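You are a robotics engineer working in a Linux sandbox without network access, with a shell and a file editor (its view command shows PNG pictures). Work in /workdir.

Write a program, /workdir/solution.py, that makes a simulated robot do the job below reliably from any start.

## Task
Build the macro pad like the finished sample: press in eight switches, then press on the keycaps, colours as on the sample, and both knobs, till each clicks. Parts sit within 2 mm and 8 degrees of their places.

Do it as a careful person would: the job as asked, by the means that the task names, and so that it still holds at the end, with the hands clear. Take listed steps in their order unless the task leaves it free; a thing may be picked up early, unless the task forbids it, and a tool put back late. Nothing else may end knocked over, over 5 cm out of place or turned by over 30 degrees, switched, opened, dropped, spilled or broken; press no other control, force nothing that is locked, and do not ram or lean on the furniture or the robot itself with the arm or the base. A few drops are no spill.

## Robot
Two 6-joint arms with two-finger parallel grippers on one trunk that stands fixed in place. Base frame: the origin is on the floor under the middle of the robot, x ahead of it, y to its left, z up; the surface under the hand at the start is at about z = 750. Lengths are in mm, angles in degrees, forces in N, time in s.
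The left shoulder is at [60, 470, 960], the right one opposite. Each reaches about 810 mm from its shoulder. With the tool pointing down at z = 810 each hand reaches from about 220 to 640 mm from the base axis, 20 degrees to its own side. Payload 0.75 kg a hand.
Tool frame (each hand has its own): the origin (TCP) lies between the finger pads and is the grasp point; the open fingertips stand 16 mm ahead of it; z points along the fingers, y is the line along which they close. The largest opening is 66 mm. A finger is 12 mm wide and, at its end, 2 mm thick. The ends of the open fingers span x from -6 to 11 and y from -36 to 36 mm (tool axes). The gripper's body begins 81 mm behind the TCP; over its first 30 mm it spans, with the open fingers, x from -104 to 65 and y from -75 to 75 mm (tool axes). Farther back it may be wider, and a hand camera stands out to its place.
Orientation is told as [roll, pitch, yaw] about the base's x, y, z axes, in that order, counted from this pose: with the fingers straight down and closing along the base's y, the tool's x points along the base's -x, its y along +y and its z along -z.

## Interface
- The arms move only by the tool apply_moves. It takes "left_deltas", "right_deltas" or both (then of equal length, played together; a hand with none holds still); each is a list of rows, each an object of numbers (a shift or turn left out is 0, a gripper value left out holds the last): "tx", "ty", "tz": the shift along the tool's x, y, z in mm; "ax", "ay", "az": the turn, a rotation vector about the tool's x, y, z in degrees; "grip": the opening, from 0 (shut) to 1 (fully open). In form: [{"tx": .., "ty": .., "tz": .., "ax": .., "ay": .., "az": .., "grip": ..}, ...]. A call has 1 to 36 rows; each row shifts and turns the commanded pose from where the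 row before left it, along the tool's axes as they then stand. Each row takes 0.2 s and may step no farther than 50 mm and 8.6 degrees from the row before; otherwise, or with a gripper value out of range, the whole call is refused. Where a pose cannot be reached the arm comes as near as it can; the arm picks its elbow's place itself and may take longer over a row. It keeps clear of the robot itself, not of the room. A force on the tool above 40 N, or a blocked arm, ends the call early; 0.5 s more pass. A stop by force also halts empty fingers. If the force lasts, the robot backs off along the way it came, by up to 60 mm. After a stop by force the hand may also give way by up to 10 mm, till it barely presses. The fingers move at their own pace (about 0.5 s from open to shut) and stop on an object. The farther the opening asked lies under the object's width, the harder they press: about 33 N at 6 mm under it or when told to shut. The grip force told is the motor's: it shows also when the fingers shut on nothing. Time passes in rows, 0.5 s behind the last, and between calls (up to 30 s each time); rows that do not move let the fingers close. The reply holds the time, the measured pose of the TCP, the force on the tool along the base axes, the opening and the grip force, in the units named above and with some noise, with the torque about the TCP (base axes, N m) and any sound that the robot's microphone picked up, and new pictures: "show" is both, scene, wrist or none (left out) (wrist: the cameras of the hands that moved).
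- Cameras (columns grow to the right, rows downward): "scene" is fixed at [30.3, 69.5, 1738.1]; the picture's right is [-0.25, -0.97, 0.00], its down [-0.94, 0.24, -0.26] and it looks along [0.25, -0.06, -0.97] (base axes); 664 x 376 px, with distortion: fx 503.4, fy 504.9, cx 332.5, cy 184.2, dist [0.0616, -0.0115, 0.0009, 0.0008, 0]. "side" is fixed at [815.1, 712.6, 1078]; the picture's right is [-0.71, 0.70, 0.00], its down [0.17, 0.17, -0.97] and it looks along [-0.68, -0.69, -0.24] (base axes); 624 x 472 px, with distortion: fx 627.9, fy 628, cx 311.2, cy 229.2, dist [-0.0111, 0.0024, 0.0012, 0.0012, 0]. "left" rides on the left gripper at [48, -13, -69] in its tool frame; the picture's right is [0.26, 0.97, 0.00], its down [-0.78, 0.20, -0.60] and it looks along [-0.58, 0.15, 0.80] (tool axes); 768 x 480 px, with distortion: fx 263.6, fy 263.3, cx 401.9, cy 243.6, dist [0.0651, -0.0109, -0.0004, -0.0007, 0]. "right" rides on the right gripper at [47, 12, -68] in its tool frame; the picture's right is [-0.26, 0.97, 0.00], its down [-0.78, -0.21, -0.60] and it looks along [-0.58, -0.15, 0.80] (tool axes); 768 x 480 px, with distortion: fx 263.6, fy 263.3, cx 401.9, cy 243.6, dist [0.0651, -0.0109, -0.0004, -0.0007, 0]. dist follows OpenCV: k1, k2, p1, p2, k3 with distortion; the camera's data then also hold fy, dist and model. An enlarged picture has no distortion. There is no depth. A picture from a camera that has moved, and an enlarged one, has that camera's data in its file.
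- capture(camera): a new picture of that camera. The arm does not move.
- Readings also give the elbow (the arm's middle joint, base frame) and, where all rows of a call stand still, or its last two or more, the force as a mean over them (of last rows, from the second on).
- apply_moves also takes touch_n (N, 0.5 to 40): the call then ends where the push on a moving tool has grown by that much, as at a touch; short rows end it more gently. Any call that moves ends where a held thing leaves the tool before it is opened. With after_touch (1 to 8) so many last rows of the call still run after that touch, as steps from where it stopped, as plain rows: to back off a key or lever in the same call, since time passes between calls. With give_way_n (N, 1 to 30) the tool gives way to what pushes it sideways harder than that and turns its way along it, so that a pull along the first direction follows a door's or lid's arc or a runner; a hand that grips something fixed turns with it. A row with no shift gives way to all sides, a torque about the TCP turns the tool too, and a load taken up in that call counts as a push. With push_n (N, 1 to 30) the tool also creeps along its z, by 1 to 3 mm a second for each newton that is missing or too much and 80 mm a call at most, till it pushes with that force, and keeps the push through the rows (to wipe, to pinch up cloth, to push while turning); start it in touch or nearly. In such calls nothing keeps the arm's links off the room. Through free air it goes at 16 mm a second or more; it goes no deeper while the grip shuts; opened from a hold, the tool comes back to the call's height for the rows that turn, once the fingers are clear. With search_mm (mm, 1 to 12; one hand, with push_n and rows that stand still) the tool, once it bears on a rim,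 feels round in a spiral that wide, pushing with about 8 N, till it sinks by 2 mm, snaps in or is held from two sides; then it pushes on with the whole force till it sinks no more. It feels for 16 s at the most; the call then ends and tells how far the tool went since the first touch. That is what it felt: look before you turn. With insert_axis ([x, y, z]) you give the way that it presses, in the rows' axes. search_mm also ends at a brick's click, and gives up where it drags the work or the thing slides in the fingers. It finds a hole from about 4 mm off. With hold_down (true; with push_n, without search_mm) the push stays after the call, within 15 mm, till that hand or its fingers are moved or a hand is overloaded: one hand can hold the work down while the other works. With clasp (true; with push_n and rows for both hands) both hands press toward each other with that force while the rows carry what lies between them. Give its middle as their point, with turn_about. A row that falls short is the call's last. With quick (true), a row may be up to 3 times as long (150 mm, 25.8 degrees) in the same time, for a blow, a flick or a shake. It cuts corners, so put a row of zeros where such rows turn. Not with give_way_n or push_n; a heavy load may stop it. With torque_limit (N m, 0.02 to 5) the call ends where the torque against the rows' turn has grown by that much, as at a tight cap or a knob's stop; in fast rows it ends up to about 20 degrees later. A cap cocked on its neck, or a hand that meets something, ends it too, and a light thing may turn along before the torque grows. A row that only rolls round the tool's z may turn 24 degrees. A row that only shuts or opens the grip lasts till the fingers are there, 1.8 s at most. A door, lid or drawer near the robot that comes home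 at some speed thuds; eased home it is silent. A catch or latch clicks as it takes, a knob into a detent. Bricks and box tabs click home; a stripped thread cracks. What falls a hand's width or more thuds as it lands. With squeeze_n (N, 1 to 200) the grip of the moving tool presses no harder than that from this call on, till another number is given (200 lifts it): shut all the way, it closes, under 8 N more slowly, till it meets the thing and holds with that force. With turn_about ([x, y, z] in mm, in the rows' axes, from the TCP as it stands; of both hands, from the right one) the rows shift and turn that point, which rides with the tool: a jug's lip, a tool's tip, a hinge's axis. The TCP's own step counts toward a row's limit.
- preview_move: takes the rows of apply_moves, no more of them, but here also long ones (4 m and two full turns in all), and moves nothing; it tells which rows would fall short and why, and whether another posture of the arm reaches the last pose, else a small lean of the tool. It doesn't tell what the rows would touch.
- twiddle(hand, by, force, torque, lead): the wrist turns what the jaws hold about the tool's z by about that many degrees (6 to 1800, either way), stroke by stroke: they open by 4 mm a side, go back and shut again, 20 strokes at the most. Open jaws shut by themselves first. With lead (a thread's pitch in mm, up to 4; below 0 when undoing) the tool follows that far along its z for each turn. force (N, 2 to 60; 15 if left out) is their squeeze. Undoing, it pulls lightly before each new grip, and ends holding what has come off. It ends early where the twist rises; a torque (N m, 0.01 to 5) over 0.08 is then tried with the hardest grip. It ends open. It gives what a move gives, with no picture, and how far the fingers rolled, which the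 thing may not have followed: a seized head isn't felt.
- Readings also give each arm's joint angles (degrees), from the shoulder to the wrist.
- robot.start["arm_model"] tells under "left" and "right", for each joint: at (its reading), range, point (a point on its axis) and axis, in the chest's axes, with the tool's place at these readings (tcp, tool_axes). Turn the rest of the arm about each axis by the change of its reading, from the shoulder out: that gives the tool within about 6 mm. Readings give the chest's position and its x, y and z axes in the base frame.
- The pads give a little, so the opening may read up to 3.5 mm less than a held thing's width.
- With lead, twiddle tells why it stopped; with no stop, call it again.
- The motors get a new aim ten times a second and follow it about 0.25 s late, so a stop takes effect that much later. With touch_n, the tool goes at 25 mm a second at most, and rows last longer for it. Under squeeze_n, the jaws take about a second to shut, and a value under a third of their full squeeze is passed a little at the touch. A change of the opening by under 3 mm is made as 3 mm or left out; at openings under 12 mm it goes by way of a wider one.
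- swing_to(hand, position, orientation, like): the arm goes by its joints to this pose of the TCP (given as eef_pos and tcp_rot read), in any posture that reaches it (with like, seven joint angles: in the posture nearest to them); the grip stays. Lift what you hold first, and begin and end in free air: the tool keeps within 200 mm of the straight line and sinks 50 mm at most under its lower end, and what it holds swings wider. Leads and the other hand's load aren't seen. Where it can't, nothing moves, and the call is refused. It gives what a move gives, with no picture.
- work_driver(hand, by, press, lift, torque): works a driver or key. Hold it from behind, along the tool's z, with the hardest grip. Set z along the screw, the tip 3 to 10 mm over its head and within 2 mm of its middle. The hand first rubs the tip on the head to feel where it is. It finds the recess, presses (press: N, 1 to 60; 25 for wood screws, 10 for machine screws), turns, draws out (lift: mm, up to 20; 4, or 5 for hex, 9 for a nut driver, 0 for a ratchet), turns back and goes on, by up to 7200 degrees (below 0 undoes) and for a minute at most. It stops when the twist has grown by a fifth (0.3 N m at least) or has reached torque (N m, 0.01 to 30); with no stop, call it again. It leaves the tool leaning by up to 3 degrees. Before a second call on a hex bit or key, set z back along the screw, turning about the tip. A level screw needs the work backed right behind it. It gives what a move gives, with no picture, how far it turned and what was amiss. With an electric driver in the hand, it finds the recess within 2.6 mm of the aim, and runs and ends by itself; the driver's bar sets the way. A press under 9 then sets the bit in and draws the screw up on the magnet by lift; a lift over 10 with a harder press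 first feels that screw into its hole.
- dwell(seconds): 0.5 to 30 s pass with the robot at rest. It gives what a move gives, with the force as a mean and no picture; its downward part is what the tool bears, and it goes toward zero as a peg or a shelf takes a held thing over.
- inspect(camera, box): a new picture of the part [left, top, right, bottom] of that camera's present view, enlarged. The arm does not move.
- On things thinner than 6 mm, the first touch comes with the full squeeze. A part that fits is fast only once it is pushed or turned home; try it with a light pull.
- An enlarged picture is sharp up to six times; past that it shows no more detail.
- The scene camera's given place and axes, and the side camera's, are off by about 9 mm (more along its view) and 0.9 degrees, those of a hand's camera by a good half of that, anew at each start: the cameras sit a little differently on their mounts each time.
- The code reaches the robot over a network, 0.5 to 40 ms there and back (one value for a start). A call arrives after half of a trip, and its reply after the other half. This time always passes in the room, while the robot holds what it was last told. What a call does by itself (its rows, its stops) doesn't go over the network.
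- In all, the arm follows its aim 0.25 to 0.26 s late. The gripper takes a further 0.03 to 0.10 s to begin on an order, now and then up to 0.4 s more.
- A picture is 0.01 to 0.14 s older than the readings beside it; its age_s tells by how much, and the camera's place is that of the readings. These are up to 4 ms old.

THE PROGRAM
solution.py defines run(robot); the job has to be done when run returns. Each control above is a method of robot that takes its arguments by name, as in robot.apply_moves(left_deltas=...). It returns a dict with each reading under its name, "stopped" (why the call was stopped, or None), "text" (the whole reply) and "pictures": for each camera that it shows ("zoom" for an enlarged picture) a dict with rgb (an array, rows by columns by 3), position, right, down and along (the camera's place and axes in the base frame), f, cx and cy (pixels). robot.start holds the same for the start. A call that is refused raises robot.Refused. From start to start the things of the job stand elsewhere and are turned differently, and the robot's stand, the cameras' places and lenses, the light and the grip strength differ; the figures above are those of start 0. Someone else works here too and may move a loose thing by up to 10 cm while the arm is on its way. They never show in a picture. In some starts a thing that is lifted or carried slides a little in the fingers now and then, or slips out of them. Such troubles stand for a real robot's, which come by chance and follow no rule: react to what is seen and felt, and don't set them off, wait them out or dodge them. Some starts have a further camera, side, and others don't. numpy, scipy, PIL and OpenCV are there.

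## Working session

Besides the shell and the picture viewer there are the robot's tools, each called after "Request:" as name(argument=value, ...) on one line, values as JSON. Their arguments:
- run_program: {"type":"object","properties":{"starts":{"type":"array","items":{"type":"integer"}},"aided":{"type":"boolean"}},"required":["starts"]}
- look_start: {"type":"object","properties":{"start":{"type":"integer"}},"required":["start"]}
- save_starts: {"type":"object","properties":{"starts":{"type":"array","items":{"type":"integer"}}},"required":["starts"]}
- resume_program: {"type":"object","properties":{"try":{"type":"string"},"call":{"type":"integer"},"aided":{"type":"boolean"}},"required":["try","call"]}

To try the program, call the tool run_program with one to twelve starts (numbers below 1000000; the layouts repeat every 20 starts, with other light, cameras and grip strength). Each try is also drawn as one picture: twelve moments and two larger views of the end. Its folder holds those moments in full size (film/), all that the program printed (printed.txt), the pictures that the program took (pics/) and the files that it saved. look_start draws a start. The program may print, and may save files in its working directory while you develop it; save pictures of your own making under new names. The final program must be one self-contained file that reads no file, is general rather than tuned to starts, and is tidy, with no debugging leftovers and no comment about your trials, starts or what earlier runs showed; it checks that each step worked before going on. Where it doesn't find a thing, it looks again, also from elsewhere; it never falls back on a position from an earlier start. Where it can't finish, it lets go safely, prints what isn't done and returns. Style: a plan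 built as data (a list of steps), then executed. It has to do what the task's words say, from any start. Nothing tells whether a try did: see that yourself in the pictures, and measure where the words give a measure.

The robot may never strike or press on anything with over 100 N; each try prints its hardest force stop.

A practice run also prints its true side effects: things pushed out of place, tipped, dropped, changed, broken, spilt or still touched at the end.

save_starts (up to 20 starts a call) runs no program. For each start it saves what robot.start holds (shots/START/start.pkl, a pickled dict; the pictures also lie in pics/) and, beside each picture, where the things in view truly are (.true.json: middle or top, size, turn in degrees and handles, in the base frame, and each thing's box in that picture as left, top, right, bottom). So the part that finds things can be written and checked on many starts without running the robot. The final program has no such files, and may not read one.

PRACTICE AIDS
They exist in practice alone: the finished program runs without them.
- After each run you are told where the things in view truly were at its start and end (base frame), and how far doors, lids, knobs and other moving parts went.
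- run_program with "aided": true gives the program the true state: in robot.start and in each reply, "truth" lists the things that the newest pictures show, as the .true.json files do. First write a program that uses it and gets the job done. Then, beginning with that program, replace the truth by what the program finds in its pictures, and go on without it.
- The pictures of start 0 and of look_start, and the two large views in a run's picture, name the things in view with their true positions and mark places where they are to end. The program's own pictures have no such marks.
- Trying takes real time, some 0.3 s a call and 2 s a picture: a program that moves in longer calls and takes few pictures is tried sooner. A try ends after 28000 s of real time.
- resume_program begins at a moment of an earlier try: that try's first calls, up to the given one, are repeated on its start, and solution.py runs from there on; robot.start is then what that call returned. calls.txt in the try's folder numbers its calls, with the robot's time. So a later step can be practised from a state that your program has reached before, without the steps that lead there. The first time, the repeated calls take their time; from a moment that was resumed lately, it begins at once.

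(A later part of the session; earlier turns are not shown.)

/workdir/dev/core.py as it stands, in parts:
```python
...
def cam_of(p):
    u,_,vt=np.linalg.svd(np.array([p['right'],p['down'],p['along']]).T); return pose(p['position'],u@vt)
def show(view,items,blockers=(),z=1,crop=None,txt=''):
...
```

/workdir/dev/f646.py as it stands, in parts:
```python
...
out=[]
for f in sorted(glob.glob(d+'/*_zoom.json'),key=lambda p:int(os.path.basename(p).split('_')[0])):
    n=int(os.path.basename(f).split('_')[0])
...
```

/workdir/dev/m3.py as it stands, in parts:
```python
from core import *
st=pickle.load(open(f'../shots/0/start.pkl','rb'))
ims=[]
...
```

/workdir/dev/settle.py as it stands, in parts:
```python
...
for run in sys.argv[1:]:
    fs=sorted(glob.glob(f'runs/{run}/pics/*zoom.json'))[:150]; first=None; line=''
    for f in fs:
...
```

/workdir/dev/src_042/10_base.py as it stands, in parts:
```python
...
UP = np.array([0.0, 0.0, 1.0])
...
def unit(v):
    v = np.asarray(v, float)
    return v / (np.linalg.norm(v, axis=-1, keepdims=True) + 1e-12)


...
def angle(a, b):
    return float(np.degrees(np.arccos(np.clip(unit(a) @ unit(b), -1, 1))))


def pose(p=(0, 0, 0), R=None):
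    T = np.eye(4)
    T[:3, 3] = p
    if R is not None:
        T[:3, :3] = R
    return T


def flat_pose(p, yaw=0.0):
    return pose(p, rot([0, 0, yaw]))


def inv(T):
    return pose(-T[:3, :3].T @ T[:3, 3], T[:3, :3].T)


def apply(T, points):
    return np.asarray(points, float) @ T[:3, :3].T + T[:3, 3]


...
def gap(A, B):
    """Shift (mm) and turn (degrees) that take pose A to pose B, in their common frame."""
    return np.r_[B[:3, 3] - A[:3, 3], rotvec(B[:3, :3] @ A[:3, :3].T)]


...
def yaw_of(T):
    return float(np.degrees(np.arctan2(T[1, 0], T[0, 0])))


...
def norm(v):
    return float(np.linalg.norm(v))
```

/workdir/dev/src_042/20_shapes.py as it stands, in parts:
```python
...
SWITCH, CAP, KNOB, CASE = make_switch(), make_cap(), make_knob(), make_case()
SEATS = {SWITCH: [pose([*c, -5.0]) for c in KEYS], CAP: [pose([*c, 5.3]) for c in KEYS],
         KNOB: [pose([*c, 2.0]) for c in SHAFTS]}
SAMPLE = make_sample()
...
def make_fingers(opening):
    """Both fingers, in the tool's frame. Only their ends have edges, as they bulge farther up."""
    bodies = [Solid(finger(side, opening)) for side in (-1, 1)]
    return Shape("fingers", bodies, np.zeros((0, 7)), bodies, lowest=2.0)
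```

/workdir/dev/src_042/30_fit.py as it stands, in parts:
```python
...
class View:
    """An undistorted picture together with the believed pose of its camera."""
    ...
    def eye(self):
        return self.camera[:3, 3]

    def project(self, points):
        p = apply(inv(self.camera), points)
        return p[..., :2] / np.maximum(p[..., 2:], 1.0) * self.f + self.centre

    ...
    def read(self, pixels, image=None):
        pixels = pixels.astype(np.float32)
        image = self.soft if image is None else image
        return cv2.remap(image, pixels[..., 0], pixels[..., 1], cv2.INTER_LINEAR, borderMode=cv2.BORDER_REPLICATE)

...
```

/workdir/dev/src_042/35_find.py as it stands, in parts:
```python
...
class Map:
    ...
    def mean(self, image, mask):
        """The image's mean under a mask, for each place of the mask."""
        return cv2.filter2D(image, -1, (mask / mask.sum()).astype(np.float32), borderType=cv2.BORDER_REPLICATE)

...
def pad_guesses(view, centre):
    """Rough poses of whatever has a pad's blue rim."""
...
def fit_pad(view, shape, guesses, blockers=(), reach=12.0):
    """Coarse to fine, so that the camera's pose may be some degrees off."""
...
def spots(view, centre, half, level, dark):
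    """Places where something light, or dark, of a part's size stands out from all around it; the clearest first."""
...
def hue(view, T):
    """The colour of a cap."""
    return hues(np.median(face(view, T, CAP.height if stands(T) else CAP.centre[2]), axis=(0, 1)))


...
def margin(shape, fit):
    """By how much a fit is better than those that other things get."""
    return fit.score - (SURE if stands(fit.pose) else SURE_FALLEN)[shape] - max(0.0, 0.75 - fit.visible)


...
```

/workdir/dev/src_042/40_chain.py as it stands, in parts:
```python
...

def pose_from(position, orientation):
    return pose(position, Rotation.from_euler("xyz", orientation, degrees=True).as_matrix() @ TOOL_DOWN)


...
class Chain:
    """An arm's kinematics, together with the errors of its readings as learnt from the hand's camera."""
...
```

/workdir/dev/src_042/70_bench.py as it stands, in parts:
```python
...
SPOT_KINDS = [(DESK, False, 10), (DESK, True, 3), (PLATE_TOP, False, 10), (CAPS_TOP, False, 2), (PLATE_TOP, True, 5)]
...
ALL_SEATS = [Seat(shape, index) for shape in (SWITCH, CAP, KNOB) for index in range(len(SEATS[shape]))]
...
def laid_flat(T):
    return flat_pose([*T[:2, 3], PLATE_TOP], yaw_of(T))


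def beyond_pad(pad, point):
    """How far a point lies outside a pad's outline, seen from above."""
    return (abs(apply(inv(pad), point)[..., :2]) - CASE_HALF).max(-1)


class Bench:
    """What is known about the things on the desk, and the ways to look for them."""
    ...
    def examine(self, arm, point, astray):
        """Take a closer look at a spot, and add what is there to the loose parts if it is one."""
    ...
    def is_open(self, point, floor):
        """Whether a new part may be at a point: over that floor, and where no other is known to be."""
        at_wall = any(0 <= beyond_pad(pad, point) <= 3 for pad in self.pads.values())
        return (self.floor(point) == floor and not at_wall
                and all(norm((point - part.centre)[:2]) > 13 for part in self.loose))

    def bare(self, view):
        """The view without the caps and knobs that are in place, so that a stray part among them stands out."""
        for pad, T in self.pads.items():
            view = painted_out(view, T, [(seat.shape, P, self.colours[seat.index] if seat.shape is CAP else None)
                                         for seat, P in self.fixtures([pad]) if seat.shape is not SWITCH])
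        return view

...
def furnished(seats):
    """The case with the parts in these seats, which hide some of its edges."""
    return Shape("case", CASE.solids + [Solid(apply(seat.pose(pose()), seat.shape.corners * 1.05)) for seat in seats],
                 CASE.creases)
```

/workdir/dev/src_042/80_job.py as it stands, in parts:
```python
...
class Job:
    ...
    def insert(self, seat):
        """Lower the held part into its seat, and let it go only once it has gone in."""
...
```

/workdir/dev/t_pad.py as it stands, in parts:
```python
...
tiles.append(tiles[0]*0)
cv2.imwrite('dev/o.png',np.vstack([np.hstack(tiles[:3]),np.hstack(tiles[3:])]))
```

```bash
cd /workdir && cat > dev/lst.py <<'EOF'
import sys,glob,json,os
import numpy as np,cv2
def load(run):
    d=f'runs/{run}/pics'; out=[]
    for f in sorted(glob.glob(d+'/*_zoom.json'),key=lambda p:int(os.path.basename(p).split('_')[0])):
        n=int(os.path.basename(f).split('_')[0]); j=json.load(open(f)); j['n']=n; j['png']=f[:-5]+'.png'
        R=np.array([j['right'],j['down'],j['along']]); j['R']=R
        ray=R.T@np.array([(384-j['cx'])/j['f'],(240-j['cy'])/j['f'],1]); p=np.array(j['position'])
        j['at']=p+ray*(757-p[2])/ray[2]; j['dist']=np.linalg.norm(j['at']-p)
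        out.append(j)
    return out
def mont(js,cols,scale,name='dev/o.png',crop=1.0):
    ims=[]
    for j in js:
        im=cv2.imread(j['png']); h,w=im.shape[:2]
        if crop<1: im=im[int(h*(1-crop)/2):int(h*(1+crop)/2),int(w*(1-crop)/2):int(w*(1+crop)/2)]
        im=cv2.resize(im,(int(768*scale),int(480*scale)),interpolation=cv2.INTER_AREA)
        t=f"{j['n']} {j['at'][:2].round()} d{j['dist']:.0f}"
        cv2.putText(im,t,(3,14),0,.45,(0,0,0),3);cv2.putText(im,t,(3,14),0,.45,(255,255,0)); ims.append(im)
    while len(ims)%cols: ims.append(np.zeros_like(ims[0]))
    cv2.imwrite(name,np.vstack([np.hstack(ims[i:i+cols]) for i in range(0,len(ims),cols)]))
EOF
python3 - <<'EOF'
import sys; sys.path.insert(0,'dev')
from lst import *
js=load('042_start2000')
print(cv2.imread(js[-1]['png']).shape)
close=[j for j in js if j['dist']<160 and j['n']>700]
print([(j['n'],j['at'][:2].round().tolist()) for j in close])
near=[j for j in js if j['n']>700 and np.linalg.norm(j['at'][:2]-[454,250])<45]
print([(j['n'],j['at'][:2].round().tolist(),round(j['dist']),round(j['f'])) for j in near])
js=load('042_start2001')
close=[j for j in js if j['dist']<160 and j['n']>560]
print([(j['n'],j['at'][:2].round().tolist()) for j in close])
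near=[j for j in js if np.linalg.norm(j['at'][:2]-[682,74])<40]
print([(j['n'],j['at'][:2].round().tolist(),round(j['dist']),round(j['f'])) for j in near])
EOF
```

```text
(480, 768, 3)
[(758, [444.0, 170.0]), (827, [430.0, 159.0]), (887, [430.0, 161.0]), (947, [430.0, 162.0]), (1038, [394.0, -7.0]), (1156, [393.0, -8.0]), (1330, [409.0, 88.0]), (1331, [387.0, 123.0]), (1333, [386.0, 123.0]), (1338, [384.0, 123.0]), (1354, [404.0, 133.0]), (1355, [434.0, 163.0])]
[(863, [446.0, 220.0], 301, 1107), (1315, [446.0, 224.0], 310, 1130), (1348, [438.0, 229.0], 205, 586), (1349, [451.0, 239.0], 206, 1594)]
[(575, [373.0, -82.0]), (577, [373.0, -82.0]), (584, [373.0, -81.0]), (594, [538.0, 47.0]), (600, [538.0, 58.0]), (612, [590.0, -42.0]), (614, [587.0, -46.0]), (621, [586.0, -49.0]), (630, [586.0, -49.0]), (635, [587.0, -47.0]), (645, [349.0, 13.0]), (647, [349.0, 15.0]), (655, [350.0, 15.0]), (661, [350.0, 15.0]), (668, [350.0, 15.0]), (671, [526.0, 53.0]), (672, [508.0, 33.0]), (681, [534.0, 50.0]), (686, [516.0, 36.0]), (687, [531.0, 52.0]), (835, [643.0, -7.0]), (836, [600.0, 69.0]), (840, [631.0, -36.0]), (841, [597.0, 30.0]), (842, [598.0, 50.0]), (843, [622.0, 7.0]), (856, [689.0, 176.0]), (866, [555.0, 108.0]), (870, [710.0, 205.0]), (872, [709.0, 174.0]), (877, [715.0, 178.0]), (912, [719.0, 179.0]), (945, [720.0, 178.0]), (1118, [600.0, 68.0]), (1123, [597.0, 30.0]), (1124, [598.0, 52.0]), (1125, [622.0, 6.0]), (1134, [636.0, 282.0]), (1141, [711.0, 205.0]), (1143, [712.0, 189.0]), (1150, [601.0, 69.0]), (1155, [592.0, 40.0]), (1156, [595.0, 61.0]), (1167, [632.0, 283.0]), (1487, [629.0, 274.0]), (1488, [629.0, 285.0]), (1505, [600.0, 69.0]), (1510, [597.0, 29.0]), (1511, [597.0, 52.0]), (1512, [622.0, 8.0]), (1518, [452.0, 21.0]), (1527, [476.0, -6.0]), (1528, [483.0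, -3.0]), (1641, [466.0, -35.0]), (1866, [600.0, 69.0]), (1870, [598.0, 29.0]), (1871, [599.0, 49.0]), (1872, [622.0, 6.0]), (1885, [632.0, 284.0]), (2200, [632.0, 284.0]), (2204, [600.0, 69.0]), (2208, [598.0, 30.0]), (2209, [596.0, 55.0]), (2210, [622.0, 8.0]), (2220, [627.0, 272.0]), (2353, [469.0, -32.0])]
[(423, [672.0, 70.0], 246, 1589)]
```

```bash
cd /workdir && python3 - <<'EOF'
import sys; sys.path.insert(0,'dev')
from lst import *
js=load('042_start2000')
print(js[-1]['n'])
want=[758,827,887,947,1038,1156,1330,1331,1333,1338,1354,1355,863,1315,1348,1349]
D={j['n']:j for j in js}
mont([D[n] for n in want],4,0.5)
low=[(j['n'],np.round(j['position']).tolist(),j['at'][:2].round().tolist()) for j in js if j['n']>690 and j['position'][2]<900]
print(low)
EOF
```

```text
1355
[(757, [387.0, 148.0, 883.0], [493.0, 189.0]), (758, [387.0, 148.0, 882.0], [444.0, 170.0]), (826, [398.0, 223.0, 896.0], [407.0, 129.0]), (827, [398.0, 223.0, 895.0], [430.0, 159.0]), (886, [401.0, 223.0, 889.0], [405.0, 129.0]), (887, [401.0, 223.0, 889.0], [430.0, 161.0]), (946, [403.0, 224.0, 889.0], [405.0, 129.0]), (947, [403.0, 224.0, 888.0], [430.0, 162.0]), (1038, [454.0, 27.0, 890.0], [394.0, -7.0]), (1156, [452.0, 25.0, 891.0], [393.0, -8.0]), (1330, [440.0, 160.0, 890.0], [409.0, 88.0]), (1331, [440.0, 160.0, 890.0], [387.0, 123.0]), (1333, [437.0, 159.0, 871.0], [386.0, 123.0]), (1338, [437.0, 158.0, 859.0], [384.0, 123.0]), (1354, [401.0, 234.0, 882.0], [404.0, 133.0]), (1355, [401.0, 234.0, 881.0], [434.0, 163.0])]
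```

View /workdir/dev/o.png

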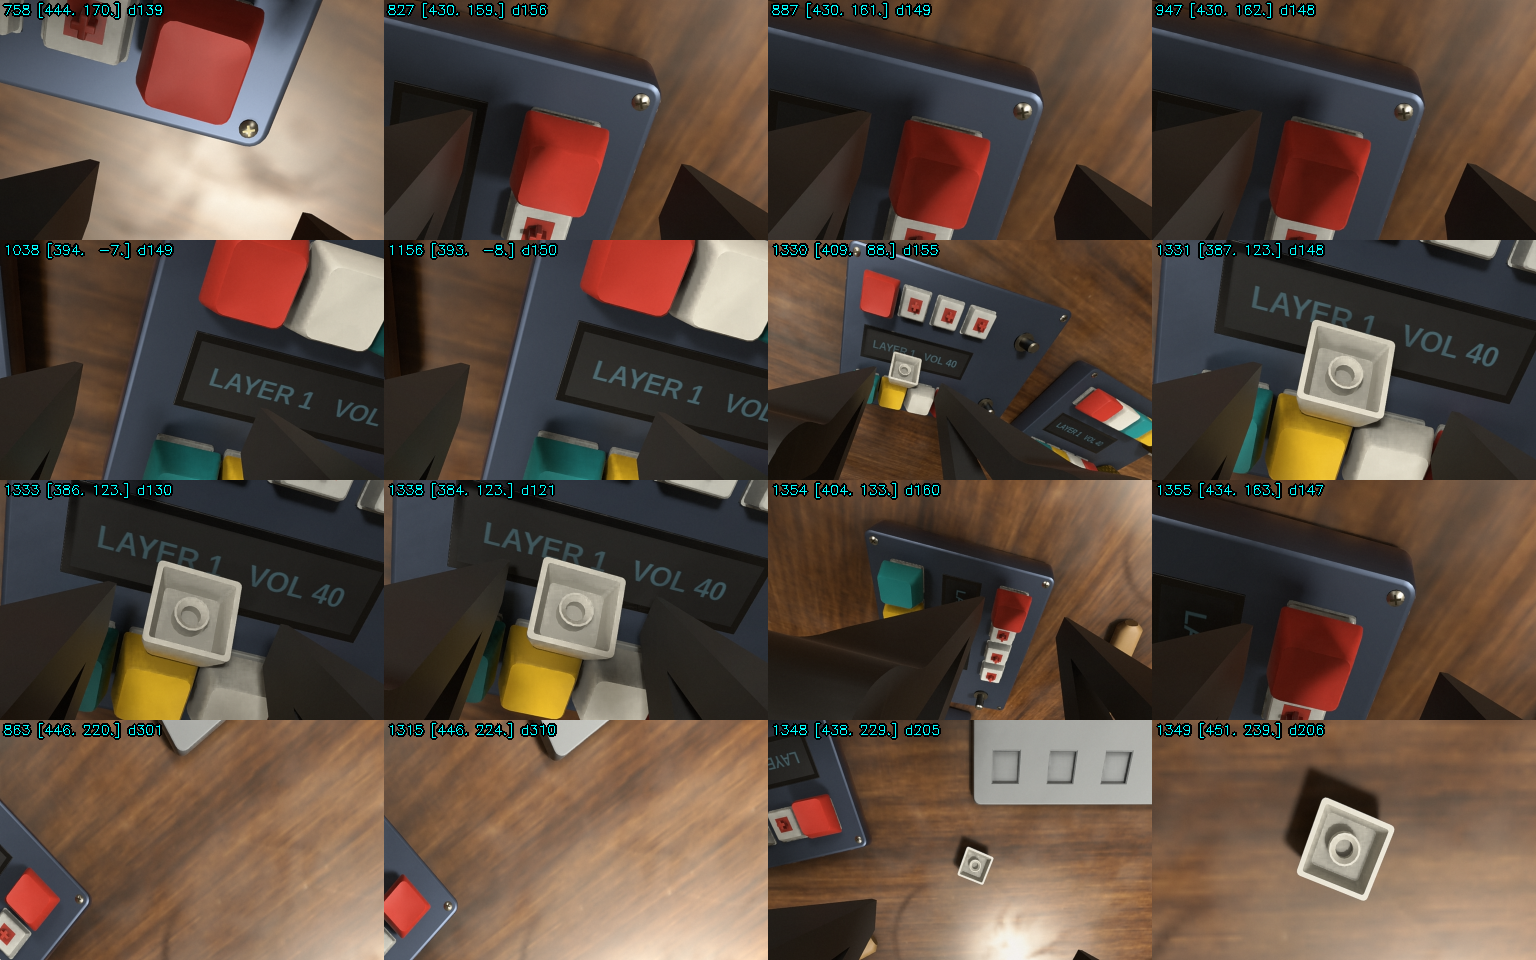

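```bash
cd /workdir && sed -n 1,120p src/40_chain.py; ls shots | head -30
```

```text
# ---------------------------------------------------------------- kinematics and calibration

JOINTS = [0, 1, 3, 4, 5, 6]  # the third of the seven angles that are read is no joint
# How far the readings may be off: joint zeros, the camera's mount (shift, turn), the arm's foot (shift, turn).
DOUBT = np.array([1.0, 0.5, 0.5, 3.0, 2.0, 3.0, 4.0, 4.0, 8.0, 0.4, 0.4, 0.4, 2.0, 2.0, 3.0, 0.3, 0.3, 0.3])
NEAREST, FARTHEST = 190.0, 590.0  # the useful distances of the wrist from the shoulder
MARGINS = np.array([8.0, 2.5, 8.0, 8.0, 8.0, 8.0])  # to keep from the ends of the joints' ranges
SIGHTING_NOISE = np.diag([0.25] * 3 + [0.12] * 3) ** 2


def square_up(axes):
    u, _, vt = np.linalg.svd(np.array(axes, float).T)
    return u @ vt


def pose_from(position, orientation):
    return pose(position, Rotation.from_euler("xyz", orientation, degrees=True).as_matrix() @ TOOL_DOWN)


def tool_as_read(reply, side):
    return pose_from(reply[side + "_eef_pos"], reply[side + "_tcp_rot"])


def camera_as_read(picture):
    return pose(picture["position"], square_up([picture["right"], picture["down"], picture["along"]]))


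def twists(axes, points, at):
    """Shift (mm) and turn (degrees) at a point for one degree about each of the given lines, as columns."""
    return np.c_[np.radians(np.cross(axes, at - points)), axes].T


def free_motions(T, at):
    """The same for the six motions of a frame."""
    return np.c_[np.r_[T[:3, :3], np.zeros((3, 3))], twists(T[:3, :3].T, T[:3, 3], at)]


def turn_covariance(R, spread):
    both = np.kron(np.eye(2), R)
    return both @ spread @ both.T


@dataclass(eq=False)
class Mark:
    """A thing that lies flat at a known height, which the calibration rests on."""
    pose: np.ndarray


@dataclass(eq=False)
class Sighting:
    q: np.ndarray
    pose: np.ndarray  # of the thing, in the camera's frame
    centre: np.ndarray  # the point that the spread is about, in the thing's frame
    spread: np.ndarray  # in the camera's axes
    mark: Mark  # None for the hand's own fingers
    misfit: float = 0.0  # in standard deviations


class Chain:
    """An arm's kinematics, together with the errors of its readings as learnt from the hand's camera."""

    def __init__(self, start, side):
        model = start["arm_model"][side]
        chest = pose(start["chest position"], square_up(start["chest axes"]))
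        self.at = np.array(model["at"])[JOINTS]
        self.range = np.array(model["range"])[JOINTS]
        self.points = apply(chest, np.array(model["point"])[JOINTS])
        self.axes = unit(np.array(model["axis"])[JOINTS]) @ chest[:3, :3].T
        self.tool_at = chest @ pose(model["tcp"], square_up(model["tool_axes"]))
        self.shoulder = self.points[1]
        self.mount = inv(tool_as_read(start, side)) @ camera_as_read(start["pictures"][side])
        self.forget()

    def forget(self):
        self.errors = np.zeros(len(DOUBT))
        self.spread = np.diag(DOUBT ** 2)
        self.frame = pose()  # a level shift and turn that makes this arm's places agree with the other arm's
        self.sightings = []

    def forward(self, q):
        """The tool's pose as it would be read, and the joints' axes and points."""
        R, shift = np.eye(3), np.zeros(3)
        axes, points = np.empty((6, 3)), np.empty((6, 3))
        for i in range(6):
            axes[i], points[i] = R @ self.axes[i], R @ self.points[i] + shift
            R = R @ rot(self.axes[i] * (q[i] - self.at[i]))
            shift = points[i] - R @ self.points[i]
        return pose(shift, R) @ self.tool_at, axes, points

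    def jacobian(self, q):
        T, axes, points = self.forward(q)
        return twists(axes, points, T[:3, 3])

    def backward(self, T, q):
        """The joint angles near q at which the tool would read T; None if there are none."""
        q = np.array(q, float)
        for _ in range(40):
            now, axes, points = self.forward(q)
            J = twists(axes, points, now[:3, 3])
            step = np.linalg.solve(J.T @ J + 1e-4 * np.eye(6), J.T @ gap(now, T))
            size = abs(step).max()
            q += step * min(1.0, 25 / (size + 1e-9))
            if size < 2e-3:
                return q if norm(gap(now, T)) < 0.1 else None
        return None

    @property
    def foot(self):
        return self.frame @ moved(pose(self.shoulder), self.errors[12:]) @ pose(-self.shoulder)

    @property
    def true_mount(self):
        return self.mount @ moved(pose(), self.errors[6:12])

    def tool(self, q):
        """Where the tool truly is at the angles q."""
        return self.foot @ self.forward(q + self.errors[:6])[0]

    def camera(self, q):
        return self.tool(q) @ self.true_mount
0
1
10
11
12
13
14
15
16
17
18
19
2
3
4
5
6
7
8
9
```

```bash
cd /workdir && cat > dev/f2000.py <<'EOF'
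import sys; sys.path.insert(0,'dev')
from core import *
from lst import *
js=[j for j in load('042_start2000') if j['n']>700]
groups=[]
for j in js:
    if groups and np.linalg.norm(np.subtract(j['position'],groups[-1][0]['position']))<3: groups[-1].append(j)
    else: groups.append([j])
for g in groups:
    j=g[0]
    print(j['n'],len(g),j['at'][:2].round(),round(j['dist']),[k['at'][:2].round().astype(int).tolist() for k in g[1:]][:8] if np.linalg.norm(j['at'][:2]-[408,115])<120 else '')
EOF
python3 dev/f2000.py | cut -c1-170 | head -75
```

```text
701 2 [385. -61.] 336 
706 6 [384.  76.] 204 [[348, 146], [353, 75], [411, 23], [429, 22], [390, 136]]
712 10 [433. 101.] 212 [[425, 143], [429, 123], [409, -5], [368, 33], [457, 53], [440, 63], [402, 98], [388, 51]]
722 1 [365. 152.] 210 []
724 6 [463. 124.] 328 [[488, 145], [401, 234], [503, 118], [329, 233], [387, 128]]
730 7 [429.  95.] 315 [[422, 135], [425, 115], [429, -1], [450, 48], [368, 8], [346, 153]]
738 3 [432.  60.] 315 [[393, 162], [423, 158]]
742 12 [512.  36.] 329 
755 1 [372. 143.] 293 []
757 2 [493. 189.] 169 [[444, 170]]
760 5 [543.  94.] 386 
766 4 [553. -62.] 416 
772 8 [422. 154.] 204 [[408, 243], [436, 89], [428, 131], [433, 110], [390, 117], [433, 170], [392, 166]]
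781 1 [433. 168.] 202 []
783 6 [504. 190.] 323 
789 5 [406. 235.] 327 [[334, 234], [519, 35], [429, 91], [385, 122]]
794 3 [424. 131.] 304 [[426, 111], [432, 164]]
798 14 [554. 113.] 328 
814 9 [353. 143.] 304 [[398, 10], [391, 316], [348, 317], [437, 87], [394, 116], [430, 127], [433, 108], [430, 162]]
824 1 [374. 148.] 295 []
826 2 [407. 129.] 168 [[430, 159]]
829 4 [542.  92.] 386 
834 4 [552. -62.] 416 
840 7 [408. 160.] 201 [[407, 242], [436, 87], [391, 116], [434, 109], [431, 130], [434, 169]]
849 6 [487. 195.] 321 [[494, 149], [530, 68], [406, 234], [333, 234], [431, 90]]
855 5 [386. 120.] 298 [[423, 130], [428, 110], [431, 163], [431, 162]]
861 13 [531. 125.] 320 
875 8 [338. 149.] 304 [[384, 8], [399, 231], [439, 87], [395, 116], [434, 107], [430, 127], [429, 163]]
884 1 [375. 149.] 296 []
886 2 [405. 129.] 162 [[430, 161]]
890 5 [541.  91.] 386 
896 4 [552. -61.] 416 
902 7 [412. 161.] 199 [[407, 242], [437, 89], [392, 116], [429, 130], [434, 109], [434, 169]]
910 5 [490. 196.] 324 [[495, 149], [532, 69], [507, 128], [333, 233]]
915 6 [406. 233.] 326 [[430, 90], [386, 120], [423, 130], [427, 111], [432, 163]]
922 11 [534. 125.] 320 
934 8 [342. 150.] 304 [[391, 8], [399, 231], [439, 87], [393, 114], [431, 128], [434, 108], [430, 163]]
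944 1 [376. 149.] 296 []
946 2 [405. 129.] 162 [[430, 162]]
949 4 [542.  92.] 385 
954 4 [551. -62.] 414 
960 7 [412. 162.] 202 [[407, 243], [437, 89], [391, 116], [429, 130], [434, 109], [434, 170]]
968 4 [492. 197.] 323 [[495, 149], [533, 69], [333, 235]]
972 6 [407. 233.] 324 [[431, 90], [386, 120], [423, 129], [427, 110], [432, 162]]
979 12 [538. 124.] 320 
993 10 [341. 152.] 304 [[389, 9], [399, 230], [439, 86], [395, 116], [434, 107], [430, 127], [430, 163], [404, 158]]
1004 17 [391.  96.] 224 [[417, 19], [448, 34], [352, 145], [352, 127], [354, 65], [377, 8], [390, 131], [436, 96]]
1023 10 [389. -41.] 215 
1036 1 [367.  -1.] 298 
1038 1 [394.  -7.] 149 
1040 5 [538.  95.] 381 
1046 4 [555. -62.] 419 
1051 9 [392.   2.] 202 [[460, -70], [360, 69], [464, 84], [364, -100], [431, 106], [435, 7], [369, 47], [362, 5]]
1060 5 [435.  72.] 217 [[385, 63], [397, 105], [412, -138], [400, -17]]
1066 5 [466.  49.] 328 [[487, 141], [509, 104], [425, -140], [347, 160]]
1071 7 [ 447. -110.] 330 
1079 6 [430.   1.] 315 [[428, 119], [353, 1], [346, 154], [370, 40], [382, 55]]
1085 2 [425. 161.] 363 [[364, 154]]
1088 15 [539. -53.] 351 
1103 1 [434.  59.] 287 []
1105 16 [320.  -8.] 302 
1123 14 [392.  96.] 222 [[417, 20], [449, 37], [354, 146], [354, 125], [354, 66], [353, 82], [377, 8], [390, 131]]
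1137 3 [423. -10.] 255 
1142 10 [389. -40.] 215 
1154 1 [369.  -0.] 294 
1156 1 [393.  -8.] 150 
1159 5 [535.  95.] 378 
1166 4 [555. -63.] 420 
1171 10 [395.   2.] 203 [[366, -14], [460, -71], [362, 70], [466, 87], [474, 101], [367, -100], [433, 108], [369, 47]]
1181 4 [435.  72.] 217 [[385, 63], [405, -139], [398, 104]]
1186 7 [466.  51.] 331 [[487, 140], [508, 104], [425, -140], [346, 160], [448, -110], [420, -128]]
1193 2 [448. -82.] 327 
1196 1 [370.  95.] 294 []
1198 2 [403. 118.] 166 [[393, 112]]
1201 5 [540.  91.] 384 
```

```bash
cd /workdir && sed -n 1,60p src/30_fit.py | grep -n "class View" -A22; sed -n 120,218p src/40_chain.py | grep -n "def posture" -A32; cat > dev/mock.py <<'EOF'
import sys; sys.path.insert(0,'dev')
from core import *
from lst import load
start=pickle.load(open('shots/0/start.pkl','rb'))
class Rb: pass
rb=Rb(); rb.start=start
def view_of(j,fix=np.eye(4)):
    return View(dict(rgb=cv2.imread(j['png'])[...,::-1].copy(),f=j['f'],cx=j['cx'],cy=j['cy']),fix@cam_of(j))
def group(js,n):
    g=[j for j in js if j['n']>=n]; out=[g[0]]
    for j in g[1:]:
        if np.linalg.norm(np.subtract(j['position'],out[0]['position']))>3: break
        out.append(j)
    return out
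class MockArm:
    def __init__(s,g,fix,side):
        s.g,s.fix=g,fix; s.mount=Chain(start,side).mount
        s.fingers=[(make_fingers(66),fix@cam_of(g[0])@inv(s.mount))]
    def box_around(s,pts): return pts.mean(0)
    def look(s,c):
        def off(j):
            v=view_of(j,s.fix); u=v.project(c); return norm(u-[384,240])/ (j['f']/1600)+ (300 if j['f']<1200 else 0)
        j=min(s.g,key=off); s.last=j; s.off=off(j)
        if s.off>200: s.last=j=s.g[0]
        return view_of(j,s.fix)
EOF
cat > dev/f2000.py <<'EOF'
exec(open('dev/mock.py').read())
js=load('042_start2000')
case=flat_pose([408,115,768],-79.2)
b=Bench(rb); b.pads={CASE:case,SAMPLE:flat_pose([402,-40,768],-83)}
D={j['n']:j for j in js}
v=view_of(D[1023]); f=fit_pad(v,SAMPLE,pad_guesses(v,np.array([400,-40,768.])))
print('sample',f.score,f.pose[:3,3],yaw_of(f.pose))
b.pads[SAMPLE]=laid_flat(f.pose)
teal,yel,wh,red=unit([-1,-0.05]),unit([0.3,-1]),np.array([0.05,-0.1]),unit([1,-0.1])
b.filled={s:None for s in ALL_SEATS[:13]}
ims=[]
for n in map(int,sys.argv[1:]):
    g=group(js,n); v=view_of(g[0])
    f=fit_pad(v,furnished(b.filled),[case],reach=25)
    fix=case@inv(f.pose); v=view_of(g[0],fix)
    cols=[hue(v,case@S) for S in SEATS[CAP]]
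    b.colours=np.array([cols[0],cols[1],cols[2],cols[3],cols[4],cols[2],cols[0],cols[1]])
    arm=MockArm(g,fix,'left'); b.loose=[]; b.followed=[np.array([400,100,760.])]
    print('== group',n,'fit',round(f.score,2),gap(f.pose,case).round(1),b.colours[:5].round(2).tolist())
    centre=np.r_[case[:2,3],760]; half=np.array([80,110]); bare=b.bare(v)
    items=[]
    for floor,dark,most in SPOT_KINDS[2:4]:
        pts=[(p,m) for p,m in spots(bare,centre,half,floor+9,dark) if b.is_open(p,floor) and beyond_pad(case,p)<0]
        for p,m in pts[:most]:
            k=len(b.loose); global_id=[]
            _id=identify
            def identify2(*a,**kw):
                r=_id(*a,**kw); global_id.append(r); return r
            identify=identify2; b.examine(arm,p,{CAP}); identify=_id
            sh,ft=max(global_id,key=lambda it:margin(*it))
            print('  spot',floor,apply(inv(case),p).round(),round(m,2),'pic',arm.last['n'],'->',sh.name,'m %.2f v %.2f'%(margin(sh,ft),ft.visible),apply(inv(case),apply(ft.pose,sh.centre)).round(),'tilt',round(angle(ft.pose[:3,2],UP)),'ADDED' if len(b.loose)>k else '',hue(view_of(arm.last,fix),ft.pose).round(2))
            items.append((sh,ft.pose))
    ims+= [show(v,items,z=.6,txt=str(n)),show(bare,[],z=.6)]
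cv2.imwrite('dev/o.png',np.vstack([np.hstack(ims[i:i+4]) for i in range(0,len(ims),4)]))
EOF
time python3 dev/f2000.py 706 712 772 840 814 730
```

```text
6:class View:
7-    """An undistorted picture together with the believed pose of its camera."""
8-
9-    def __init__(self, picture, camera):
10-        self.rgb = picture["rgb"]
11-        self.f = picture["f"]
12-        self.centre = np.array([picture["cx"], picture["cy"]])
13-        self.camera = camera
14-        self.soft = cv2.GaussianBlur(np.sqrt(self.rgb.astype(np.float32) + 6), (0, 0), 0.8)
15-
16-    def reduced(self, point, scale):
17-        """The same view with no more than so many pixels per mm at a point."""
18-        share = scale / self.scale(point)
19-        if share > 0.9:
20-            return self
21-        rgb = cv2.resize(self.rgb, None, fx=share, fy=share, interpolation=cv2.INTER_AREA)
22-        cx, cy = (self.centre + 0.5) * share - 0.5
23-        return View({"rgb": rgb, "f": self.f * share, "cx": cx, "cy": cy}, self.camera)
24-
25-    @property
26-    def eye(self):
27-        return self.camera[:3, 3]
28-
27:    def posture(self, T):
28-        """The elbow-up angles that truly bring the tool to T, well within the joints' ranges; else None."""
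29-        if not NEAREST < self.stretch(T) < FARTHEST:
30-            return None
31-        q = self.at.copy()
32-        swing = wrap(self.heading(T[:3, 3]) - self.heading(self.tool_at[:3, 3]))
33-        q[0] += swing * self.axes[0, 2]
34-        q[5] += wrap(yaw_of(T) - yaw_of(self.tool_at) - swing) * self.axes[5, 2]
35-        q = self.angles_for(T, q)
36-        if q is None:
37-            return None
38-        q[5] = wrap(q[5])
39-        return q if self.leeway(q) > 1 and q[4] > 20 else None
40-
41-    def reframe(self, change):
42-        """Tell all places in a frame that is shifted and turned a little."""
43-        self.frame = change @ self.frame
44-        for mark in {s.mark for s in self.sightings if s.mark}:
45-            mark.pose = change @ mark.pose
46-
47-    def learn(self, q, view, shape, fit, mark):
48-        """Take in one more sighting of a mark or of the fingers, and adjust the errors and the marks to all."""
49-        back = inv(view.camera)
50-        spread = 3 * turn_covariance(back[:3, :3], fit.spread) + SIGHTING_NOISE
51-        self.sightings.append(Sighting(q, back @ fit.pose, shape.centre, spread, mark))
52-        if len(self.sightings) > 50:
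53-            del self.sightings[20]
54-        self.adjust(3 if len(self.sightings) < 20 else 1)
55-
56-    @property
57-    def misfit(self):
58-        return max(s.misfit for s in self.sightings)
59-
sample 0.38852681814985623 [403.19 -46.84 766.01] 83.25297849402433
== group 706 fit 0.75 [ 6.   9.6 -1.2  3.9 -1.7 -0.9] [[-1.0, -0.019999999552965164], [0.25999999046325684, -0.9700000286102295], [0.05999999865889549, -0.11999999731779099], [0.9900000095367432, -0.11999999731779099], [0.9900000095367432, -0.10000000149011612]]Traceback (most recent call last):
  File "/workdir/dev/f2000.py", line 30, in <module>
    sh,ft=max(global_id,key=lambda it:margin(*it))
          ~~~^^^^^^^^^^^^^^^^^^^^^^^^^^^^^^^^^^^^^
ValueError: max() iterable argument is empty

real	0m3.474s
user	0m3.534s
sys	0m0.117s
```

```bash
cd /workdir && sed -i 's/^from core import \*$/from core import */' dev/mock.py && python3 - <<'EOF'
s=open('dev/mock.py').read().replace("from core import *","exec(open('dev/core.py').read())")
open('dev/mock.py','w').write(s)
s=open('dev/f2000.py').read()
s=s.replace("b.pads[SAMPLE]=laid_flat(f.pose)","b.pads[SAMPLE]=flat_pose([403,-47,768],-97)").replace(",b.colours[:5].round(2).tolist()","").replace("            sh,ft=max(","            if not global_id: print('  spot none',apply(inv(case),p).round()); continue\n            sh,ft=max(")
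open('dev/f2000.py','w').write(s)
EOF
time python3 dev/f2000.py 706 712 772 840 814 730
```

```text
sample 0.38852681814985623 [403.19 -46.84 766.01] 83.25297849402433
== group 706 fit 0.75 [ 6.   9.6 -1.2  3.9 -1.7 -0.9]
  spot 768.0 [-25.  -8.   9.] 0.23 pic 711 -> cap m -0.23 v 0.87 [-24.  -8.   6.] tilt 6  [ 0.13 -0.25]
  spot 768.0 [13. 24.  9.] 0.19 pic 706 -> switch m 0.15 v 1.00 [12. 27.  3.] tilt 1  [ 0.12 -0.08]
  spot 768.0 [-25.  25.   9.] 0.18 pic 706 -> switch m 0.13 v 1.00 [-25.  26.   6.] tilt 2  [ 0.08 -0.08]
  spot 768.0 [-6. 25.  9.] 0.15 pic 706 -> switch m 0.15 v 1.00 [-7. 27.  3.] tilt 1  [ 0.08 -0.07]
  spot 768.0 [58. 35.  9.] 0.13 pic 706 -> cap m -0.19 v 1.00 [53. 31. 11.] tilt 15  [-0.2   0.21]
  spot 768.0 [ 57. -43.   9.] 0.12 pic 706 -> switch m -0.35 v 1.00 [ 64. -42.  13.] tilt 5  [ 0.58 -0.46]
  spot 768.0 [10. -4.  9.] 0.1 pic 706 -> cap m -0.04 v 1.00 [11. -4. 17.] tilt 12  [ 0.03 -0.06]
  spot 768.0 [ 45. -25.   9.] 0.1 pic 706 -> cap m -0.17 v 1.00 [ 54. -25.  25.] tilt 100  [-0.2   0.21]
  spot 784.17 [-40.  24.  25.] 0.22 pic 706 -> cap m -0.02 v 1.00 [-37.  20.  31.] tilt 4  [ 0.99 -0.1 ]
  spot 784.17 [-36. -29.  25.] 0.11 pic 706 -> cap m -0.02 v 0.54 [-44. -27.  12.] tilt 2  [-1.   -0.02]
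== group 712 fit 0.77 [ 5.4  9.7 -1.8  3.9 -1.4 -1. ]
  spot 768.0 [13. 26.  9.] 0.2 pic 712 -> switch m 0.17 v 1.00 [12. 26.  4.] tilt 0  [ 0.03 -0.08]
  spot 768.0 [-25.  26.   9.] 0.19 pic 713 -> switch m 0.16 v 1.00 [-26.  27.   4.] tilt 1  [ 0.04 -0.08]
  spot 768.0 [-6. 27.  9.] 0.17 pic 714 -> switch m 0.16 v 1.00 [-7. 27.  4.] tilt 0  [ 0.03 -0.07]
  spot 768.0 [43. 24.  9.] 0.09 pic 718 -> cap m -0.27 v 1.00 [50. 27. 18.] tilt 27  [-0.21  0.21]
== group 772 fit 0.64 [ 2.1 10.4 -6.1  3.2  0.1 -1.4]
  spot 768.0 [11. 26.  9.] 0.37 pic 774 -> switch m 0.17 v 1.00 [12. 27.  4.] tilt 1  [ 0.05 -0.1 ]
  spot 768.0 [-26.  27.   9.] 0.29 pic 776 -> switch m 0.27 v 1.00 [-26.  27.   4.] tilt 1  [ 0.1  -0.09]
  spot 768.0 [-8. 27.  9.] 0.28 pic 777 -> switch m 0.18 v 1.00 [-7. 27.  4.] tilt 1  [ 0.05 -0.1 ]
  spot 768.0 [-22.  -8.   9.] 0.27 pic 772 -> cap m -0.02 v 0.88 [-21.  -8.   6.] tilt 20  [ 0.07 -0.16]
  spot 768.0 [-55.  39.   9.] 0.15 pic 779 -> cap m -0.23 v 0.80 [-54.  35.   8.] tilt 26  [-0.17  0.23]
  spot 768.0 [-60.   2.   9.] 0.11 pic 772 -> cap m -0.17 v 1.00 [-57.   7.   9.] tilt 100  [-0.19  0.21]
  spot 784.17 [-51.  34.  25.] 0.16 pic 779 -> cap m 0.04 v 1.00 [-42.  34.  27.] tilt 101 ADDED [-0.23  0.21]
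== group 840 fit 0.62 [ 1.7 10.1 -6.6  3.5 -0.3 -1.4]
  spot 768.0 [11. 24.  9.] 0.34 pic 842 -> switch m -0.06 v 0.51 [11. 27.  4.] tilt 0  [ 0.99 -0.15]
  spot 768.0 [-22.  -8.   9.] 0.32 pic 843 -> cap m -0.21 v 1.00 [-18.  -4.   3.] tilt 99  [ 0.07 -0.16]
  spot 768.0 [-7. 27.  9.] 0.29 pic 844 -> switch m 0.14 v 1.00 [-7. 27.  4.] tilt 1  [ 0.06 -0.1 ]
  spot 768.0 [-27.  26.   9.] 0.28 pic 845 -> switch m 0.19 v 1.00 [-26.  27.   4.] tilt 0  [ 0.12 -0.1 ]
  spot 768.0 [-56.  36.   9.] 0.17 pic 846 -> cap m -0.11 v 0.78 [-58.  32.   6.] tilt 98  [-0.2   0.22]
  spot 768.0 [-59.   9.   9.] 0.12 pic 840 -> cap m -0.16 v 1.00 [-56.   2.  34.] tilt 95  [-0.22  0.21]
== group 814 fit 0.68 [ 6.6 16.6 -5.3  3.4 -1.  -0.8]
  spot 768.0 [11. 25.  9.] 0.3 pic 818 -> switch m 0.15 v 1.00 [12. 27.  4.] tilt 1  [ 0.07 -0.1 ]
  spot 768.0 [-23.  -8.   9.] 0.27 pic 819 -> cap m -0.10 v 0.81 [-21. -10.   9.] tilt 27  [ 0.09 -0.16]
  spot 768.0 [-26.  26.   9.] 0.23 pic 820 -> switch m 0.17 v 1.00 [-26.  26.   5.] tilt 1  [ 0.11 -0.09]
  spot 768.0 [-7. 26.  9.] 0.22 pic 821 -> switch m 0.16 v 1.00 [-7. 26.  5.] tilt 1  [ 0.06 -0.1 ]
  spot 768.0 [-55.  33.   9.] 0.17 pic 822 -> cap m -0.06 v 1.00 [-57.  22.  30.] tilt 96  [-0.21  0.2 ]
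  spot 768.0 [52. 36.  9.] 0.15 pic 814 -> cap m -0.19 v 0.76 [46. 29. 20.] tilt 11  [-0.2  0.2]
  spot 768.0 [ 55. -43.   9.] 0.14 pic 815 -> cap m -0.24 v 1.00 [ 48. -39.  18.] tilt 18  [-0.17  0.18]
  spot 768.0 [-58.   9.   9.] 0.14 pic 822 -> cap m -0.04 v 0.94 [-57.   1.  17.] tilt 95  [-0.21  0.22]
  spot 768.0 [-58. -43.   9.] 0.12 pic 814 -> cap m -0.07 v 0.88 [-54. -38.  12.] tilt 20  [-0.2   0.19]
  spot 768.0 [ 6. -3.  9.] 0.1 pic 818 -> cap m -0.10 v 1.00 [ 8. -0.  0.] tilt 4  [ 0.03 -0.07]
  spot 784.17 [-54.  28.  25.] 0.18 pic 822 -> cap m -0.10 v 1.00 [-57.  23.  30.] tilt 96  [-0.21  0.2 ]
== group 730 fit 0.74 [10.  14.1 -1.8  3.4 -1.9 -0.4]
  spot 768.0 [-25.  -8.   9.] 0.21 pic 731 -> cap m -0.16 v 0.73 [-24. -13.   6.] tilt 103  [ 0.23 -0.39]
  spot 768.0 [13. 25.  9.] 0.19 pic 730 -> switch m 0.13 v 1.00 [13. 25.  7.] tilt 1  [ 0.05 -0.08]
  spot 768.0 [-24.  27.   9.] 0.19 pic 731 -> switch m 0.14 v 1.00 [-24.  25.   9.] tilt 2  [ 0.07 -0.08]
  spot 768.0 [-6. 27.  9.] 0.17 pic 732 -> switch m 0.14 v 1.00 [-5. 25.  7.] tilt 3  [ 0.06 -0.08]
  spot 768.0 [59. 36.  9.] 0.14 pic 734 -> cap m -0.25 v 1.00 [54. 29. 17.] tilt 25  [-0.21  0.21]
  spot none [-40.  25.  25.]
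real	1m21.354s
user	1m21.193s
sys	0m0.227s
```

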